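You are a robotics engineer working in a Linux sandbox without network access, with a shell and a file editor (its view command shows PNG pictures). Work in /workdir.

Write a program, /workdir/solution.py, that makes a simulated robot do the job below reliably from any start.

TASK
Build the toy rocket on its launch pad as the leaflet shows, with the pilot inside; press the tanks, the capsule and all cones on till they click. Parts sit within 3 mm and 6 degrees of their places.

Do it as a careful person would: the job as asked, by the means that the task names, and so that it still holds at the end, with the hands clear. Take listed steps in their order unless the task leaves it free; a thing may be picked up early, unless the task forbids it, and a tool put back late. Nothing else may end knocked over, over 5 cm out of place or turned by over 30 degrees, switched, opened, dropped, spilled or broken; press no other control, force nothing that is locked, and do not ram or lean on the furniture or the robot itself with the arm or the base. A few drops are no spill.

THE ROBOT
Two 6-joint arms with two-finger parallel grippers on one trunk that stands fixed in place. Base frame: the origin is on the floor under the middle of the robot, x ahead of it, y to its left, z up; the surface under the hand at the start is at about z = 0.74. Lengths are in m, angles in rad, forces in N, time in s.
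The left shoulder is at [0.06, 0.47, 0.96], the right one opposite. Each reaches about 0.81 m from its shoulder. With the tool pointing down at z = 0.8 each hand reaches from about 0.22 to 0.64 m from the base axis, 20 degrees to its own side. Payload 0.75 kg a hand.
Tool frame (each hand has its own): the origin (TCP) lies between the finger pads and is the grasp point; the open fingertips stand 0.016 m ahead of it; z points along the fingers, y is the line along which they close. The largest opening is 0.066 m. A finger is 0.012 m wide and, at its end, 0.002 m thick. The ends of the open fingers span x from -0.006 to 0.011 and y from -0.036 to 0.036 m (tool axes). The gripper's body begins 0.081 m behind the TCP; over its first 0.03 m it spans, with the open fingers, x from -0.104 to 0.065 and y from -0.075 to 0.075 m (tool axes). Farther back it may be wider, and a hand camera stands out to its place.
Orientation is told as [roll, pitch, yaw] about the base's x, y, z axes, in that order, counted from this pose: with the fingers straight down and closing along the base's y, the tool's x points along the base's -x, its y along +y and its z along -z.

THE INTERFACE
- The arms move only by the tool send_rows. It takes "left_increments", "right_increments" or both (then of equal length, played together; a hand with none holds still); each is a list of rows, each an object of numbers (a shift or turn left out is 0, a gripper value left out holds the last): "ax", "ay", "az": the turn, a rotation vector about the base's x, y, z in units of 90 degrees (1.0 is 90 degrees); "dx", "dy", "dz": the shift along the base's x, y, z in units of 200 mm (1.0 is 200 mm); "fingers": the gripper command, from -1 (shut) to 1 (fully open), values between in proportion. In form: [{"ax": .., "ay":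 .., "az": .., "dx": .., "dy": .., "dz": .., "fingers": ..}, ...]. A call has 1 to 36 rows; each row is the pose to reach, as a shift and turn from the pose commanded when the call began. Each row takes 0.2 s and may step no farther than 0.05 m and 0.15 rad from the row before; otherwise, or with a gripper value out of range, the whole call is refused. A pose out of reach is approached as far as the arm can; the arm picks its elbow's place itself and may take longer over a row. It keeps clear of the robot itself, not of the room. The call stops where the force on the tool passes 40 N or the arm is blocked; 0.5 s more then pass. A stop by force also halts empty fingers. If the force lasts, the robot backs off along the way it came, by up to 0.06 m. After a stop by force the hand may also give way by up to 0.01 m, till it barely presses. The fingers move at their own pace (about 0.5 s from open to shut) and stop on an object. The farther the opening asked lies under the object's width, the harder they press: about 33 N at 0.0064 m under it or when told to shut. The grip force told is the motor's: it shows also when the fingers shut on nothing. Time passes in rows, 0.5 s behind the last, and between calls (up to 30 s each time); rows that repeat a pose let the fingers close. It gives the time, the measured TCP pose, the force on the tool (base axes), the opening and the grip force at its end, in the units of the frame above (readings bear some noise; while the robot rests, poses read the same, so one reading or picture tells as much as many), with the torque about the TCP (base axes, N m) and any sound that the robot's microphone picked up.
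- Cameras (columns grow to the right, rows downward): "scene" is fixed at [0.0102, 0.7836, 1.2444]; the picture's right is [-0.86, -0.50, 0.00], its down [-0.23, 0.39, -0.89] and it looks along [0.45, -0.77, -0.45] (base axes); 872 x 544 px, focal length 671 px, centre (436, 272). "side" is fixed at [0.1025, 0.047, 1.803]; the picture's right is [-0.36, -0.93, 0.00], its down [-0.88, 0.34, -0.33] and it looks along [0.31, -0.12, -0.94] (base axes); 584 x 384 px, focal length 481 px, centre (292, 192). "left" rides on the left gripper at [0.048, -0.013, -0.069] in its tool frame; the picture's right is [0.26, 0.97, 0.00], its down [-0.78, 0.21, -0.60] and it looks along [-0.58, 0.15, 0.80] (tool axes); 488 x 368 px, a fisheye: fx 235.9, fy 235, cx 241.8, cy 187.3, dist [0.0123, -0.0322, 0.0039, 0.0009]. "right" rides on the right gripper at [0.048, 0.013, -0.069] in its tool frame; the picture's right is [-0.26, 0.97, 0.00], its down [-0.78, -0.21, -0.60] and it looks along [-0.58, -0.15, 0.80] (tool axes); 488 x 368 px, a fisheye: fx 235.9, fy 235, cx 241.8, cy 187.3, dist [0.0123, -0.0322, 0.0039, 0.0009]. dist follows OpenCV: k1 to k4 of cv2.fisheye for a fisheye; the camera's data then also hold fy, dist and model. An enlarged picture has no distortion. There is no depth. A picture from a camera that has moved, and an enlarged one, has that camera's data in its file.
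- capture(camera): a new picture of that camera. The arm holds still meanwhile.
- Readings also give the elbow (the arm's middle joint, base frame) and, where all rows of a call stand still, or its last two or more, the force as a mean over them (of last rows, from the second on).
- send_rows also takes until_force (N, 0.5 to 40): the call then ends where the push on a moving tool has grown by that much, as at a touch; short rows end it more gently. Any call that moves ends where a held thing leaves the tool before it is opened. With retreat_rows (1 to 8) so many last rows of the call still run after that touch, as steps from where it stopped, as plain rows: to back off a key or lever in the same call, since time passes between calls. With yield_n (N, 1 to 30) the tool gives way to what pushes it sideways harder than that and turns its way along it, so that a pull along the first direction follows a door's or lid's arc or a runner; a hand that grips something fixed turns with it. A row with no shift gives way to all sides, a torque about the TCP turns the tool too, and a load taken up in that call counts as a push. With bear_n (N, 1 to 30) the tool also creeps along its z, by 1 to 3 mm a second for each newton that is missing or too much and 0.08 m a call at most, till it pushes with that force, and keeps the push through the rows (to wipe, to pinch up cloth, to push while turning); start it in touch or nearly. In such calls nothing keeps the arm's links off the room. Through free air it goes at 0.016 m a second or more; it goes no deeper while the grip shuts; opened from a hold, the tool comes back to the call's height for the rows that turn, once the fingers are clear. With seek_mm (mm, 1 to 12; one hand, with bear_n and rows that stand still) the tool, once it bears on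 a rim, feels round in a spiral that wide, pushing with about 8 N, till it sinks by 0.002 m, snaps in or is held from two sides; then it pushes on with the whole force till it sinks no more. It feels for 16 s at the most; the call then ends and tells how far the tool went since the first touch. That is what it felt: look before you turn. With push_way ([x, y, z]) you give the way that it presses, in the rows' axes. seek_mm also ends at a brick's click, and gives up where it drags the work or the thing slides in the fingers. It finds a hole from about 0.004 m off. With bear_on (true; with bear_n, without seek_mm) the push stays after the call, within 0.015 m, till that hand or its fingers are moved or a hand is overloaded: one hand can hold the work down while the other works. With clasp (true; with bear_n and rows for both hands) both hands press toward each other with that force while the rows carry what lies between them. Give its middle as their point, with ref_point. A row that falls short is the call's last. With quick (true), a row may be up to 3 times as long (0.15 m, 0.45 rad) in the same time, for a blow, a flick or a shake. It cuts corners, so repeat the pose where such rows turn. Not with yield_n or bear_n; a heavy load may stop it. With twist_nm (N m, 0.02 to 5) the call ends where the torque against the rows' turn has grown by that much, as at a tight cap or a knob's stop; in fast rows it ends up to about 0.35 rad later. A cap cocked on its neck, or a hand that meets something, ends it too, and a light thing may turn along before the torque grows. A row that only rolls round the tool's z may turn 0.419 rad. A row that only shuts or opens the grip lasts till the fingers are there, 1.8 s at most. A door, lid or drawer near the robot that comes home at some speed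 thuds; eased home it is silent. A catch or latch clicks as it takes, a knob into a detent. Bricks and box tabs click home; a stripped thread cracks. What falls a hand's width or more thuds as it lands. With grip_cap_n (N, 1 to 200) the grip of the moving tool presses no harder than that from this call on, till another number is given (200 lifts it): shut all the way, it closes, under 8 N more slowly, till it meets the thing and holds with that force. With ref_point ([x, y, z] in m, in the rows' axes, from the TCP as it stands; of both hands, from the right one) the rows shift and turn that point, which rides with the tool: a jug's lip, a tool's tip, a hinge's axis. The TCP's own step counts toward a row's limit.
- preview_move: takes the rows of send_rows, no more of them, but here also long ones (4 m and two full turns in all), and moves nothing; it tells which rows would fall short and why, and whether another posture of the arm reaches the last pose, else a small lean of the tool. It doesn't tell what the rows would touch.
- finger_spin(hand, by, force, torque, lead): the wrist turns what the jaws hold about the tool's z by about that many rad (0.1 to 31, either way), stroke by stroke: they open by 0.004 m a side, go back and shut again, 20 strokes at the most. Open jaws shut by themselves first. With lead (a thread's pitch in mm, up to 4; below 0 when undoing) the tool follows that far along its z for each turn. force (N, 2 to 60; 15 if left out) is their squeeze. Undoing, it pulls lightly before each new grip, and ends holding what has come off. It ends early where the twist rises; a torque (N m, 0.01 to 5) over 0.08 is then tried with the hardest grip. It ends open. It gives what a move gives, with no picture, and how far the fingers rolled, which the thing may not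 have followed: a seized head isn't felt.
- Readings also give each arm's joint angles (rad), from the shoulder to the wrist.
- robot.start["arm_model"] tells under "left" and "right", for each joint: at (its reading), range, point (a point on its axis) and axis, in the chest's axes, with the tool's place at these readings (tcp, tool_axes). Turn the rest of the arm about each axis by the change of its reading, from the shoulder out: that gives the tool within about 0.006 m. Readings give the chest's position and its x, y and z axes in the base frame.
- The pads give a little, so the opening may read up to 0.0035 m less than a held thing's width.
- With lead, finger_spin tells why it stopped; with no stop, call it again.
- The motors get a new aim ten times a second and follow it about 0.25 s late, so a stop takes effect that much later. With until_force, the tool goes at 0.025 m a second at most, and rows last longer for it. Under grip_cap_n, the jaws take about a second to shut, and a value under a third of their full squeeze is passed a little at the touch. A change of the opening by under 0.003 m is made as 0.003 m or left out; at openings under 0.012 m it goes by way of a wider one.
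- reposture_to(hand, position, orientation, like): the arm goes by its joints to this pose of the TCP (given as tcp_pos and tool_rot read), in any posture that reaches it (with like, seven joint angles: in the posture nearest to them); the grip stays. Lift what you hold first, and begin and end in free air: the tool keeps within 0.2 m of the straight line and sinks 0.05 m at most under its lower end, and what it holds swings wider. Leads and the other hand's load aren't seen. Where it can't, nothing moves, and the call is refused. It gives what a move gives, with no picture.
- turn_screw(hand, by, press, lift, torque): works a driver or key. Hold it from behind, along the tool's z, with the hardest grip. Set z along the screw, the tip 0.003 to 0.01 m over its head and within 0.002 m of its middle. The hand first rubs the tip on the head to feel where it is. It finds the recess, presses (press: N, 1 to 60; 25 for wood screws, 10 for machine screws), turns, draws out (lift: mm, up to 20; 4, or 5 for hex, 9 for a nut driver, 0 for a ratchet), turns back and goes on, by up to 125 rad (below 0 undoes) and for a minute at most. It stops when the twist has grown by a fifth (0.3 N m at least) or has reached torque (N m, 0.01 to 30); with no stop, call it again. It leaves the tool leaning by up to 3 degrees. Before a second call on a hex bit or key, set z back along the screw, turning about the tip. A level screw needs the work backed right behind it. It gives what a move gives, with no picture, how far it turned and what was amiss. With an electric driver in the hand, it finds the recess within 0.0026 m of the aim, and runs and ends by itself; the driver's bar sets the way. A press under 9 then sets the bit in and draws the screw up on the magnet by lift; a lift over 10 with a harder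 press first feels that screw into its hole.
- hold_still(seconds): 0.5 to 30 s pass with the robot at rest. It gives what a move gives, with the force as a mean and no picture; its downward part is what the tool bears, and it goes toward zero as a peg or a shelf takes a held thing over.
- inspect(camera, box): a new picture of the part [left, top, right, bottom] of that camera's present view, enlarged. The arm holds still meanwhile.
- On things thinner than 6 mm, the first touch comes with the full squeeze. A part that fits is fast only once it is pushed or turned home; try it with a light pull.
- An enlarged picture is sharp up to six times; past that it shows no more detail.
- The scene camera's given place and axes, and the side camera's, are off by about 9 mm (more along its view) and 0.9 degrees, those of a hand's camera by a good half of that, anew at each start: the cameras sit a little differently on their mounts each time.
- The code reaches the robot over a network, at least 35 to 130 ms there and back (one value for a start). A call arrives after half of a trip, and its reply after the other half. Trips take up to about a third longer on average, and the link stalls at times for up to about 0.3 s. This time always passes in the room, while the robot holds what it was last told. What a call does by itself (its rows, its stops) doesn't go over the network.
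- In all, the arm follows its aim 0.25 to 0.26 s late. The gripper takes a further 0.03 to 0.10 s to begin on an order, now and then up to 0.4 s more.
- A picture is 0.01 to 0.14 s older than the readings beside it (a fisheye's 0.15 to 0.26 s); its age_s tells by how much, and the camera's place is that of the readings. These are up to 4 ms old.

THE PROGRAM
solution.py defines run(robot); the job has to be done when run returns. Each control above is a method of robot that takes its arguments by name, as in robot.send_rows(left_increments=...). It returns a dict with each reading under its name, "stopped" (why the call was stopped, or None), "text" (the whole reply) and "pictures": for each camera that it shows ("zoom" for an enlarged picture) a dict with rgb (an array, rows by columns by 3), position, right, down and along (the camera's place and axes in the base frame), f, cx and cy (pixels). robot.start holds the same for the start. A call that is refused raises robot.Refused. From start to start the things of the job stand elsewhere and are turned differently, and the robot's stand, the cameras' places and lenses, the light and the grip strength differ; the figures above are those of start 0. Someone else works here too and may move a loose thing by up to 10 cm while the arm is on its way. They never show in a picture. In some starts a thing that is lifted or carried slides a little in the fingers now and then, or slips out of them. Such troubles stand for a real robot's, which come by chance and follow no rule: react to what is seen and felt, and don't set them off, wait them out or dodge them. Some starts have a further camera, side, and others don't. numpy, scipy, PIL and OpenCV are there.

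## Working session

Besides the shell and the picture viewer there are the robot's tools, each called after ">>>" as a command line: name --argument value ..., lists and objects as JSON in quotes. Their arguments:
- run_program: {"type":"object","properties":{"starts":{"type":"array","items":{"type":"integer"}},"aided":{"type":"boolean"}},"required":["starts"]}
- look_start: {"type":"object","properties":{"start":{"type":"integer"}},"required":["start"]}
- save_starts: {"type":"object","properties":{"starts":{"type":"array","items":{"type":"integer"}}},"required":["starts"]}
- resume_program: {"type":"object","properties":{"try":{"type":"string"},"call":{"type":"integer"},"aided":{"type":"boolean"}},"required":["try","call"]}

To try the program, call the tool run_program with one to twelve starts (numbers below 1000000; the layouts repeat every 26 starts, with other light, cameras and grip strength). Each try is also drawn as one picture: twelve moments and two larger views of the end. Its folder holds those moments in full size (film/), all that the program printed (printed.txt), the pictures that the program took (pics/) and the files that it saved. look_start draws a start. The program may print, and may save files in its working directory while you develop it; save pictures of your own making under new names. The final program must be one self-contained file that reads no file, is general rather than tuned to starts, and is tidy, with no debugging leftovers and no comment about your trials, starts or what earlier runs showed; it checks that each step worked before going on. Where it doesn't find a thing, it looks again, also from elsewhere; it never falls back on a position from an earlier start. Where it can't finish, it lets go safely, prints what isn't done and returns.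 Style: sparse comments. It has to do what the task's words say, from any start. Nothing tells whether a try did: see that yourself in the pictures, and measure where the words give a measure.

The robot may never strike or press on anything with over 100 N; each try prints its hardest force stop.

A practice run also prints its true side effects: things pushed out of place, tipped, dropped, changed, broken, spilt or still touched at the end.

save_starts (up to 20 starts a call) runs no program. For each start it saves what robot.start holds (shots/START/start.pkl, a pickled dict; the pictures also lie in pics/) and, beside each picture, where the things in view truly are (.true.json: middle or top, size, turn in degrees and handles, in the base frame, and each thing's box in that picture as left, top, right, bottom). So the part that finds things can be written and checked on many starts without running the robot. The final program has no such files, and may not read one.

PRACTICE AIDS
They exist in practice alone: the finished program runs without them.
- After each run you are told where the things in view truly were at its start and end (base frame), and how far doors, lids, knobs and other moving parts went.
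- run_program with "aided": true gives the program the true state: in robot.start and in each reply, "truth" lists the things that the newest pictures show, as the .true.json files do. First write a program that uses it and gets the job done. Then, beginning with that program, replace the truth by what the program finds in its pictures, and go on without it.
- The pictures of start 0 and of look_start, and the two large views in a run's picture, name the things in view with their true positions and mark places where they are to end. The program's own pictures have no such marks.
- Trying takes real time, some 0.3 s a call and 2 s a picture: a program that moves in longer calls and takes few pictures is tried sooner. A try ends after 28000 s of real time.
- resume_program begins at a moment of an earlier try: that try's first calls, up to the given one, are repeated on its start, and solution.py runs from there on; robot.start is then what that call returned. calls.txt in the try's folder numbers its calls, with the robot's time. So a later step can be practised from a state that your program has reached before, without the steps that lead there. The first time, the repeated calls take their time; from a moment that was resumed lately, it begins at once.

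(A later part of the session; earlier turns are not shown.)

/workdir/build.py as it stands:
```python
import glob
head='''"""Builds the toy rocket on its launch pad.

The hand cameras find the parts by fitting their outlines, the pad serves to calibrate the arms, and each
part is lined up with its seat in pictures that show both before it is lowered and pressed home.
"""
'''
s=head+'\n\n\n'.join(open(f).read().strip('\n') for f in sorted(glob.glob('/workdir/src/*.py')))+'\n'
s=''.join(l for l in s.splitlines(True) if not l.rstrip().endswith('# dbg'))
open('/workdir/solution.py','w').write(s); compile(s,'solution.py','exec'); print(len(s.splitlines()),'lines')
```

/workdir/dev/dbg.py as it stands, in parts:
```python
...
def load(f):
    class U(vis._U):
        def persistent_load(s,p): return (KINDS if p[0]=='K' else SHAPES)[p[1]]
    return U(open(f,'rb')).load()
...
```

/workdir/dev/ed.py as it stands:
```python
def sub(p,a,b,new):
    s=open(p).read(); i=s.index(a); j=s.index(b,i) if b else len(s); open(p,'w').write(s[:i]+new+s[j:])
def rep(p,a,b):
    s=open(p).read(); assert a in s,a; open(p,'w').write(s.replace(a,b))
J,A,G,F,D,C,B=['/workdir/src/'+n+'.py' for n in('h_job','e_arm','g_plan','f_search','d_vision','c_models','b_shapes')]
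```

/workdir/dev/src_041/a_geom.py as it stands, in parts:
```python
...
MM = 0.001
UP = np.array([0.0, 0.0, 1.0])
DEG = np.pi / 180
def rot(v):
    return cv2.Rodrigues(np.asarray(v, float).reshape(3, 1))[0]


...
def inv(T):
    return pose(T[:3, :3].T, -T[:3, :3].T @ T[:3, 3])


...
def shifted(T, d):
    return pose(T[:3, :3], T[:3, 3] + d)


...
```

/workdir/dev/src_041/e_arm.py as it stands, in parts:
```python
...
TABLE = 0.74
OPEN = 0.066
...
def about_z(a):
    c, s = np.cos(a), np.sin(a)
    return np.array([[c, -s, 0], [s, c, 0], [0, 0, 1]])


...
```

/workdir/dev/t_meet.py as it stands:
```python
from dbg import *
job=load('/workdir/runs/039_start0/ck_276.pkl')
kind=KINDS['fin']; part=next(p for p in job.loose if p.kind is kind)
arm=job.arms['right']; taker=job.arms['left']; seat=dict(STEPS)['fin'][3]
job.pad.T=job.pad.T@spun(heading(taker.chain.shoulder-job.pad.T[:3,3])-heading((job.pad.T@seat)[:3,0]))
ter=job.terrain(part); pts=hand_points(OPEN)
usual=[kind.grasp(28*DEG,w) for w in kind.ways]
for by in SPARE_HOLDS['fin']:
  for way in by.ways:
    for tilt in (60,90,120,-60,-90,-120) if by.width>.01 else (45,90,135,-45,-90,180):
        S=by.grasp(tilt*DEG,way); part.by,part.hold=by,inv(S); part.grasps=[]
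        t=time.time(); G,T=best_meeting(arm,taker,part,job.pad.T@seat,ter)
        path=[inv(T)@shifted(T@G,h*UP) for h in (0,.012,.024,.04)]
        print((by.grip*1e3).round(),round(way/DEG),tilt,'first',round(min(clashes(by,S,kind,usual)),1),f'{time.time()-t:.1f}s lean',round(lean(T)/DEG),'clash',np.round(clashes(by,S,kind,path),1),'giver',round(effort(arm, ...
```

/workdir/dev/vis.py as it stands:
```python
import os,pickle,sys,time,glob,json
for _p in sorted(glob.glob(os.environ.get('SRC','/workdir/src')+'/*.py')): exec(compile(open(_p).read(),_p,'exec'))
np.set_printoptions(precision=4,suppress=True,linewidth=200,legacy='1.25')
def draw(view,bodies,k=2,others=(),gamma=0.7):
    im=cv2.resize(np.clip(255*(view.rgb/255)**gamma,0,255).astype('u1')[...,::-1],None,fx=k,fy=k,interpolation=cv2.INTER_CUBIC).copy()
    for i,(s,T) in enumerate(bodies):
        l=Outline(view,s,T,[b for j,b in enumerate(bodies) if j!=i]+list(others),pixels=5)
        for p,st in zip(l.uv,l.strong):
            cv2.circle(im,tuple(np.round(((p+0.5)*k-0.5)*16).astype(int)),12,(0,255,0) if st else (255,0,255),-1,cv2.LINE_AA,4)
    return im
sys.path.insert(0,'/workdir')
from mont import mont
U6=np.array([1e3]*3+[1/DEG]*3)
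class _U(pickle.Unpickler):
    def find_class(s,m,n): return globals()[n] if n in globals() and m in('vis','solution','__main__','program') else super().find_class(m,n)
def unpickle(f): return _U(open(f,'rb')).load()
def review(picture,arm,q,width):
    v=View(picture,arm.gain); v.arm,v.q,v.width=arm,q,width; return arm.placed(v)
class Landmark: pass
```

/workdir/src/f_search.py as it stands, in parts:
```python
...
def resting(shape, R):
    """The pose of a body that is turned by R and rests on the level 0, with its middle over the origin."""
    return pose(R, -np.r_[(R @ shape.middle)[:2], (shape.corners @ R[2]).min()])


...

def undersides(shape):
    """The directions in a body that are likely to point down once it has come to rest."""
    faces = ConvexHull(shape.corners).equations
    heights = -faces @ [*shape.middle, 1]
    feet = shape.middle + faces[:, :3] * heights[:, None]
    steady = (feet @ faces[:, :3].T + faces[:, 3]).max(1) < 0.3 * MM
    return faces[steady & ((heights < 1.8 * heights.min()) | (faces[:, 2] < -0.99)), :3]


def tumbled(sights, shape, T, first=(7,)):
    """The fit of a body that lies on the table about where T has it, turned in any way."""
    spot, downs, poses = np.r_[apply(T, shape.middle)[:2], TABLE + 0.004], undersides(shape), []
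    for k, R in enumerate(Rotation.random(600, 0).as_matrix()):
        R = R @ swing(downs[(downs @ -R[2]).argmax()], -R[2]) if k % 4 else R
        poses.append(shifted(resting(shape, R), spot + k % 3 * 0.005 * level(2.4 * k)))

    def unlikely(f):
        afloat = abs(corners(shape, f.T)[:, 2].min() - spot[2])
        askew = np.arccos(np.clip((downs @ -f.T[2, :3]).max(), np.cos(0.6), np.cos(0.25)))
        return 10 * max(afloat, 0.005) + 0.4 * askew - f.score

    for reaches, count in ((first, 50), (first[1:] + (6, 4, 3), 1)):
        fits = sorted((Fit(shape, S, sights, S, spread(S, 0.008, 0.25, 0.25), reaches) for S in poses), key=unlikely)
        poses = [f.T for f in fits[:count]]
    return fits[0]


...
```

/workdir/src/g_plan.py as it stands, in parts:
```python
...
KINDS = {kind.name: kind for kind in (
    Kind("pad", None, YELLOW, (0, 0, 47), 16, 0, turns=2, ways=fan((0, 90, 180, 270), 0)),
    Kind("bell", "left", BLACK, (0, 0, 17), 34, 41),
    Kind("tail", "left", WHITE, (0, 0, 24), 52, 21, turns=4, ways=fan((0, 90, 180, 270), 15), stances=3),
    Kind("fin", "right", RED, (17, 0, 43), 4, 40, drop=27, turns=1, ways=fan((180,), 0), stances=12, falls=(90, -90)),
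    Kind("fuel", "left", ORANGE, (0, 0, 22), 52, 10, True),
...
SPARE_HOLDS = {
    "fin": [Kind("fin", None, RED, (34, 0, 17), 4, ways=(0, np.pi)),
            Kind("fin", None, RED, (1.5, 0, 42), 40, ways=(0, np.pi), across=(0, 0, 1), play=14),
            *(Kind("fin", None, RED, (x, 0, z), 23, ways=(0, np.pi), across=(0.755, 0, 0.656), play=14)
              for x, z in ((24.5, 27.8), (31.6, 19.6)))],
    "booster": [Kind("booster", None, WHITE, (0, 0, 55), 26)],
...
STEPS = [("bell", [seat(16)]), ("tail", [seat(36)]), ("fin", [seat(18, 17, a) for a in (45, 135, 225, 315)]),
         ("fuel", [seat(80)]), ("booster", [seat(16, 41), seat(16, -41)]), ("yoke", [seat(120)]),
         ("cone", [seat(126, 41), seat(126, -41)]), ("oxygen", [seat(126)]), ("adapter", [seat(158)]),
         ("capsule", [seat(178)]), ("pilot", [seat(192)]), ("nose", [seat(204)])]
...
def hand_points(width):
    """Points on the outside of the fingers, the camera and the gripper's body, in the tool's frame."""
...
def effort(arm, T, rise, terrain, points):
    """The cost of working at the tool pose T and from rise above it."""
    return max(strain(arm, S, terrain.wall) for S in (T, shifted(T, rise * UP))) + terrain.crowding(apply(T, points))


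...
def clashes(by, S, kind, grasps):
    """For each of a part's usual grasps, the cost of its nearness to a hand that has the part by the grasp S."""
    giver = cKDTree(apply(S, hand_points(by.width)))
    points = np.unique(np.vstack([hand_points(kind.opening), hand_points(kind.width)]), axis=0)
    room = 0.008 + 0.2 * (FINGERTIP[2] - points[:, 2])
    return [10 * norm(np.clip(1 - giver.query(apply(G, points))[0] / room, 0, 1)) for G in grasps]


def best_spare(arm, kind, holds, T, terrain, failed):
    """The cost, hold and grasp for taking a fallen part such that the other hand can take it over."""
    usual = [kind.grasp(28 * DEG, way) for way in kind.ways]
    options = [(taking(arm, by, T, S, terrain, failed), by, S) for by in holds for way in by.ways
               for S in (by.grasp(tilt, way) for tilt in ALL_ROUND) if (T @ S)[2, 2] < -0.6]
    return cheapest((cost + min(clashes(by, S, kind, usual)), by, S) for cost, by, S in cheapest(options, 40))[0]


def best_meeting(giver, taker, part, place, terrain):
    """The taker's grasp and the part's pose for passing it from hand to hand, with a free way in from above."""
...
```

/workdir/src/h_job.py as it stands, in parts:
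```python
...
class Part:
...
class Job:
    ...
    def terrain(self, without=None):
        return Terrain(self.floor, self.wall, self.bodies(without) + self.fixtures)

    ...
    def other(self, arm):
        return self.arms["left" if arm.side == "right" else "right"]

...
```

```bash
cd /workdir/dev; cat > /tmp/x.py <<'E'
from ed import *
sub(F,'def undersides','def tumbled','''def undersides(shape):
    """The directions in a body that may point down when it lies at rest."""
    faces = ConvexHull(shape.corners).equations
    feet = shape.middle - faces[:, :3] * (faces @ [*shape.middle, 1])[:, None]
    return faces[(feet @ faces[:, :3].T + faces[:, 3]).max(1) < 0.3 * MM, :3]


''')
E
PYTHONPATH=. python /tmp/x.py
OMP_NUM_THREADS=1 OPENBLAS_NUM_THREADS=1 python t_fall8.py
cat > t_meet3.py <<'E'
from dbg import *
job=load('/workdir/runs/041_start5/ck_449.pkl')
pts=hand_points(OPEN)
for name,lie in (('cone',110),('pilot',90),('booster',90),('nose',112),('bell',105),('bell',180),('capsule',90),('adapter',180),('oxygen',90),('oxygen',180),('yoke',180),('fuel',90),('tail',90)):
  kind=KINDS[name]; seat=dict(STEPS)[name][0]
  arm=job.arms[kind.side]; taker=job.other(arm)
  for yaw in (0,90,180):
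    T=shifted(resting(kind.shape,about_z(yaw*DEG)@rot([lie*DEG,0,0])),[.38,.2*arm.sign,TABLE]); part=Part(kind,T,kind.side); job.loose=[]; ter=job.terrain()
    t=time.time(); c,by,S=best_spare(arm,kind,SPARE_HOLDS.get(name,[kind]),T,ter,[]); part.by,part.hold=by,inv(S)
    G,M=best_meeting(arm,taker,part,job.pad.T@seat,ter)
    path=[inv(M)@shifted(M@G,h*UP) for h in (0,.012,.024,.04)]
    print(name,lie,yaw,f'{time.time()-t:.0f}s cost {c:.1f} S.z',S[:3,2].round(2),'G.z',G[:3,2].round(2),'cross',round(abs(S[:3,1]@G[:3,1]),2),'clash',np.round(clashes(by,S,kind,path),1),'giver',round(effort(arm,M@S,-.03,ter,pts),1),'taker',round(effort(taker,M@G,.08,ter,pts),1))
E
python t_meet3.py; python t_meet.py | awk '{print $0}' | grep -v "first [1-9][0-9]" | cut -c1-110
```

```text
041_start22 572 6s 0.68 198 [0.624 0.249 0.752] 92
041_start22 583 6s 0.43 223 [0.613 0.253 0.755] 165
041_start22 594 5s 0.68 193 [0.624 0.249 0.752] 93
041_start22 607 5s 0.67 194 [0.624 0.248 0.752] 92
041_start22 609 7s 0.63 334 [0.623 0.248 0.751] 92
041_start22 626 6s 0.67 206 [0.624 0.249 0.752] 92
034_start19 637 5s 0.64 155 [0.459 0.468 0.746] 91
034_start19 650 5s 0.53 43 [0.47  0.458 0.755] 95
034_start19 663 5s 0.56 40 [0.471 0.46  0.753] 86
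041_start22 609_left.json 22s [([0.613, 0.252, 0.761], 174)] 
041_start16 675_left.json 20s [([0.545, 0.186, 0.759], 166)] 
041_start18 631_left.json 19s [([0.559, 0.202, 0.756], 149)] 
034_start19 678_left.json 9s [([0.462, 0.459, 0.762], 152)] 
041_start5 455_right.json 26s [([0.533, -0.345, 0.761], 15), ([0.422, -0.428, 0.754], 114)] 
040_start0 155_right.json 64s [([0.36, -0.284, 0.765], 94), ([0.429, -0.281, 0.777], 1), ([0.399, -0.409, 0.777], 1), ([0.45, -0.4, 0.777], 1)] 
040_start10 158_right.json 56s [([0.449, -0.373, 0.774], 0), ([0.475, -0.14, 0.743], 90), ([0.5, -0.383, 0.776], 1), ([0.522, -0.265, 0.776], 1)] 
040_start3 164_right.json 63s [([0.329, -0.361, 0.759], 92), ([0.293, -0.406, 0.776], 1), ([0.377, -0.306, 0.778], 1), ([0.328, -0.291, 0.777], 1)] 
040_start2 152_right.json 64s [([0.47, -0.358, 0.776], 3), ([0.412, -0.233, 0.747], 87), ([0.522, -0.358, 0.775], 1), ([0.516, -0.237, 0.776], 0)] 
040_start21 160_right.json 73s [([0.371, -0.404, 0.777], 0), ([0.397, -0.366, 0.749], 92), ([0.38, -0.285, 0.777], 1), ([0.431, -0.29, 0.777], 2)] 
cone 110 0 3s cost 5.7 S.z [-0.   -0.71  0.71] G.z [-0.47  0.   -0.88] cross 0.0 clash [4.4 0.  0.  0. ] giver 2.0 taker 0.1
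cone 110 90 3s cost 3.9 S.z [-0.   -0.5   0.87] G.z [-0.47  0.   -0.88] cross 0.0 clash [1.9 2.8 0.  0. ] giver 2.2 taker 1.2
cone 110 180 3s cost 3.8 S.z [-0.   -0.5   0.87] G.z [-0.47  0.   -0.88] cross 0.0 clash [1.9 2.8 0.  0. ] giver 2.2 taker 1.2
pilot 90 0 3s cost 1.9 S.z [-0.   -0.97  0.26] G.z [ 0.67  0.   -0.74] cross 0.0 clash [0. 0. 0. 0.] giver 1.4 taker 0.5
pilot 90 90 3s cost 0.6 S.z [-0. -1.  0.] G.z [ 0.    0.67 -0.74] cross 1.0 clash [0. 0. 0. 0.] giver 1.6 taker 0.0
pilot 90 180 3s cost 2.2 S.z [-0. -1.  0.] G.z [ 0.    0.67 -0.74] cross 1.0 clash [0. 0. 0. 0.] giver 1.6 taker 0.0
booster 90 0 3s cost 0.8 S.z [-0. -1.  0.] G.z [ 0.09  0.35 -0.93] cross 0.97 clash [0. 0. 0. 0.] giver 0.8 taker 0.9
booster 90 90 3s cost 0.1 S.z [-0.   -0.87 -0.5 ] G.z [ 0.    0.47 -0.88] cross 1.0 clash [0. 0. 0. 0.] giver 1.6 taker 0.1
booster 90 180 3s cost 0.8 S.z [-0. -1.  0.] G.z [ 0.18  0.31 -0.93] cross 0.87 clash [0. 0. 0. 0.] giver 1.3 taker 0.5
nose 112 0 3s cost 0.6 S.z [-0.   -0.5   0.87] G.z [ 0.67  0.   -0.74] cross 0.0 clash [0. 0. 0. 0.] giver 2.6 taker 0.8
nose 112 90 3s cost 1.4 S.z [ 0.18 -0.68  0.71] G.z [ 0.67  0.   -0.74] cross 0.26 clash [0.9 0.  0.  0. ] giver 1.8 taker 0.1
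nose 112 180 3s cost 4.6 S.z [-0.   -0.87  0.5 ] G.z [ 0.65 -0.17 -0.74] cross 0.26 clash [3.2 0.  0.  0. ] giver 1.6 taker 0.6
bell 105 0 3s cost 1.0 S.z [-0.18 -0.68  0.71] G.z [-0.75  0.   -0.66] cross 0.26 clash [3.3 2.3 0.1 0. ] giver 2.0 taker 0.9
bell 105 90 3s cost 1.3 S.z [ 0.18 -0.68  0.71] G.z [-0.65 -0.38 -0.66] cross 0.26 clash [3.3 2.3 0.1 0. ] giver 2.0 taker 0.9
bell 105 180 3s cost 6.0 S.z [ 0.22 -0.84  0.5 ] G.z [ 0.67  0.   -0.74] cross 0.26 clash [5.3 5.6 5.4 2.7] giver 1.2 taker 0.6
bell 180 0 3s cost 2.5 S.z [-0.5   0.    0.87] G.z [-0.   -0.67 -0.74] cross 0.0 clash [0.7 2.2 0.  0. ] giver 1.7 taker 1.2
bell 180 90 2s cost 2.5 S.z [-0.   -0.5   0.87] G.z [ 0.67  0.   -0.74] cross 0.0 clash [0.7 2.2 0.  0. ] giver 1.7 taker 1.2
bell 180 180 2s cost 2.5 S.z [0.5  0.   0.87] G.z [ 0.    0.67 -0.74] cross 0.0 clash [0.7 2.2 0.  0. ] giver 1.7 taker 1.2
capsule 90 0 2s cost 1.3 S.z [-0.   -0.71  0.71] G.z [ 0.55 -0.15 -0.82] cross 0.26 clash [0. 0. 0. 0.] giver 1.9 taker 0.0
capsule 90 90 3s cost 1.8 S.z [-0.   -0.71  0.71] G.z [ 0.55 -0.15 -0.82] cross 0.26 clash [0. 0. 0. 0.] giver 1.9 taker 0.0
capsule 90 180 3s cost 17.9 S.z [-0.5  -0.87  0.  ] G.z [ 0.5  -0.29 -0.82] cross 0.0 clash [12.  10.2  0.1  0. ] giver 1.7 taker 0.0
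adapter 180 0 3s cost 0.1 S.z [-0.5   0.    0.87] G.z [-0.15 -0.55 -0.82] cross 0.26 clash [0. 0. 0. 0.] giver 1.6 taker 1.2
adapter 180 90 2s cost 0.1 S.z [-0.   -0.5   0.87] G.z [ 0.55 -0.15 -0.82] cross 0.26 clash [0. 0. 0. 0.] giver 1.6 taker 1.2
adapter 180 180 2s cost 0.1 S.z [0.5  0.   0.87] G.z [ 0.15  0.55 -0.82] cross 0.26 clash [0. 0. 0. 0.] giver 1.6 taker 1.2
oxygen 90 0 2s cost 0.8 S.z [-0.22 -0.84  0.5 ] G.z [ 0.5  -0.29 -0.82] cross 0.26 clash [0. 0. 0. 0.] giver 2.4 taker 0.4
oxygen 90 90 2s cost 1.1 S.z [ 0.22 -0.84  0.5 ] G.z [ 0.57  0.   -0.82] cross 0.26 clash [0. 0. 0. 0.] giver 2.4 taker 0.4
oxygen 90 180 2s cost 5.1 S.z [-0.68 -0.68  0.26] G.z [ 0.41 -0.41 -0.82] cross 0.0 clash [3.5 0.  0.  0. ] giver 1.6 taker 0.0
oxygen 180 0 2s cost 0.1 S.z [-0.5   0.    0.87] G.z [-0.15 -0.55 -0.82] cross 0.26 clash [0. 0. 0. 0.] giver 1.6 taker 1.2
oxygen 180 90 2s cost 0.1 S.z [-0.   -0.5   0.87] G.z [ 0.55 -0.15 -0.82] cross 0.26 clash [0. 0. 0. 0.] giver 1.6 taker 1.2
oxygen 180 180 2s cost 0.1 S.z [0.5  0.   0.87] G.z [ 0.15  0.55 -0.82] cross 0.26 clash [0. 0. 0. 0.] giver 1.6 taker 1.2
yoke 180 0 2s cost 2.8 S.z [-0.22  0.13  0.97] G.z [-0.41 -0.23 -0.88] cross 0.5 clash [0.2 0.5 0.  0. ] giver 4.1 taker 0.8
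yoke 180 90 2s cost 7.1 S.z [-0.43 -0.25  0.87] G.z [-0.41  0.23 -0.88] cross 0.5 clash [0. 0. 0. 0.] giver 2.7 taker 0.9
yoke 180 180 2s cost 2.8 S.z [ 0.22 -0.13  0.97] G.z [ 0.41  0.23 -0.88] cross 0.5 clash [0.2 0.5 0.  0. ] giver 4.1 taker 0.8
fuel 90 0 2s cost 0.8 S.z [-0.22 -0.84  0.5 ] G.z [ 0.65 -0.17 -0.74] cross 0.0 clash [0. 0. 0. 0.] giver 1.4 taker 0.1
fuel 90 90 3s cost 1.1 S.z [ 0.22 -0.84  0.5 ] G.z [ 0.65  0.17 -0.74] cross 0.0 clash [0. 0. 0. 0.] giver 1.4 taker 0.1
fuel 90 180 3s cost 5.1 S.z [-0.68 -0.68  0.26] G.z [ 0.41 -0.41 -0.82] cross 0.0 clash [3.5 0.  0.  0. ] giver 1.6 taker 0.0
tail 90 0 2s cost 0.8 S.z [-0.22 -0.84  0.5 ] G.z [ 0.73 -0.2  -0.66] cross 0.0 clash [2.1 0.  0.  0. ] giver 1.3 taker 0.1
tail 90 90 2s cost 1.1 S.z [ 0.22 -0.84  0.5 ] G.z [ 0.73 -0.2  -0.66] cross 0.5 clash [10.1  5.4  0.9  0. ] giver 1.5 taker 0.2
tail 90 180 2s cost 7.7 S.z [-0.   -0.97  0.26] G.z [-0.73  0.2  -0.66] cross 0.26 clash [15.3 17.3 14.6  8.5] giver 2.1 taker 1.5
[34.  0. 17.] 0 90 first 0.0 1.1s lean 24 clash [0. 0. 0. 0.] giver 1.1 [ 56.  45.  63.  69.  49. -91.] taker 
[34.  0. 17.] 0 135 first 0.0 1.1s lean 24 clash [0. 0. 0. 0.] giver 2.2 [  45.   46.   77.  111.   92. -125.]
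[34.  0. 17.] 0 180 first 0.0 1.1s lean 58 clash [0. 0. 0. 0.] giver 1.6 [ 50.  45. 105. 142.  98.  20.] taker
[34.  0. 17.] 180 135 first 0.0 1.1s lean 51 clash [0. 0. 0. 0.] giver 2.6 [  45.   44.   90.  115.   56. -140
[34.  0. 17.] 180 -90 first 0.0 1.1s lean 9 clash [0. 0. 0. 0.] giver 0.8 [45. 44. 77. 85. 75. 62.] taker 0.0 
[34.  0. 17.] 180 180 first 0.0 1.1s lean 51 clash [0. 0. 0. 0.] giver 7.1 [  51.   49.  101.  145.  105. -160
[ 2.  0. 42.] 0 60 first 4.3 1.1s lean 6 clash [6.8 4.7 2.1 0. ] giver 1.8 [ 50.  43. 107. 132.  74. -72.] tak
[ 2.  0. 42.] 0 90 first 2.5 1.1s lean 13 clash [2.5 0.  0.  0. ] giver 1.3 [ 45.  41.  95. 116.  82. -51.] ta
[ 2.  0. 42.] 0 120 first 4.7 1.1s lean 13 clash [4.7 2.3 0.  0. ] giver 1.2 [ 45.  41.  93. 115.  79. -43.] t
[ 2.  0. 42.] 180 -60 first 4.7 1.1s lean 6 clash [7.3 5.7 3.2 0. ] giver 2.3 [ 51.  42. 108. 133.  74. 108.] 
[ 2.  0. 42.] 180 -90 first 2.5 1.1s lean 13 clash [2.5 0.  0.  0. ] giver 2.3 [ 45.  41.  96. 116.  82. 128.]
[ 2.  0. 42.] 180 -120 first 4.3 1.1s lean 6 clash [6.8 4.7 2.1 0. ] giver 1.3 [  83.   46.   76. -121.   62. 
[24.  0. 28.] 0 -90 first 6.5 1.1s lean 36 clash [5.5 3.1 0.  0. ] giver 1.2 [ 45.  39.  96. 116.  75. -41.] t
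[24.  0. 28.] 0 -120 first 5.2 1.1s lean 36 clash [4.  1.4 0.  0. ] giver 1.9 [ 58.  44.  88. 143.  62. -61.] 
[24.  0. 28.] 180 90 first 5.5 1.1s lean 36 clash [4.4 1.4 0.  0. ] giver 1.9 [  79.   43.   87. -140.   60.  
[24.  0. 28.] 180 120 first 4.5 1.1s lean 44 clash [2.1 3.  0.  0. ] giver 1.3 [  85.   47.   74. -116.   66. 
[32.  0. 20.] 0 -60 first 0.0 1.1s lean 51 clash [0. 0. 0. 0.] giver 1.5 [ 44.  47.  89. 109.  70. -51.] taker
[32.  0. 20.] 0 -90 first 0.0 1.2s lean 51 clash [0. 0. 0. 0.] giver 1.1 [ 43.  45.  93. 109.  71. -53.] taker
[32.  0. 20.] 0 -120 first 0.0 1.1s lean 51 clash [0. 0. 0. 0.] giver 1.5 [ 46.  46.  89. 123.  58. -56.] take
[32.  0. 20.] 180 60 first 0.0 1.1s lean 51 clash [0. 0. 0. 0.] giver 0.8 [ 86.  43.  77. -94.  89.  29.] take
[32.  0. 20.] 180 90 first 0.0 1.1s lean 51 clash [0. 0. 0. 0.] giver 1.5 [  75.   47.   90. -127.   61.   53.
[32.  0. 20.] 180 120 first 0.0 1.1s lean 51 clash [0. 0. 0. 0.] giver 1.0 [  86.   43.   77. -109.   62.   32
[32.  0. 20.] 180 -120 first 9.9 1.1s lean 9 clash [10.1  4.1  0.   0. ] giver 0.9 [  76.   46.   71. -102.   
```

```bash
cd /workdir; python build.py; python dev/unused.py; awk 'length>120' solution.py; cp dev/main_drop.py solution.py
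```

```text
2009 lines
```

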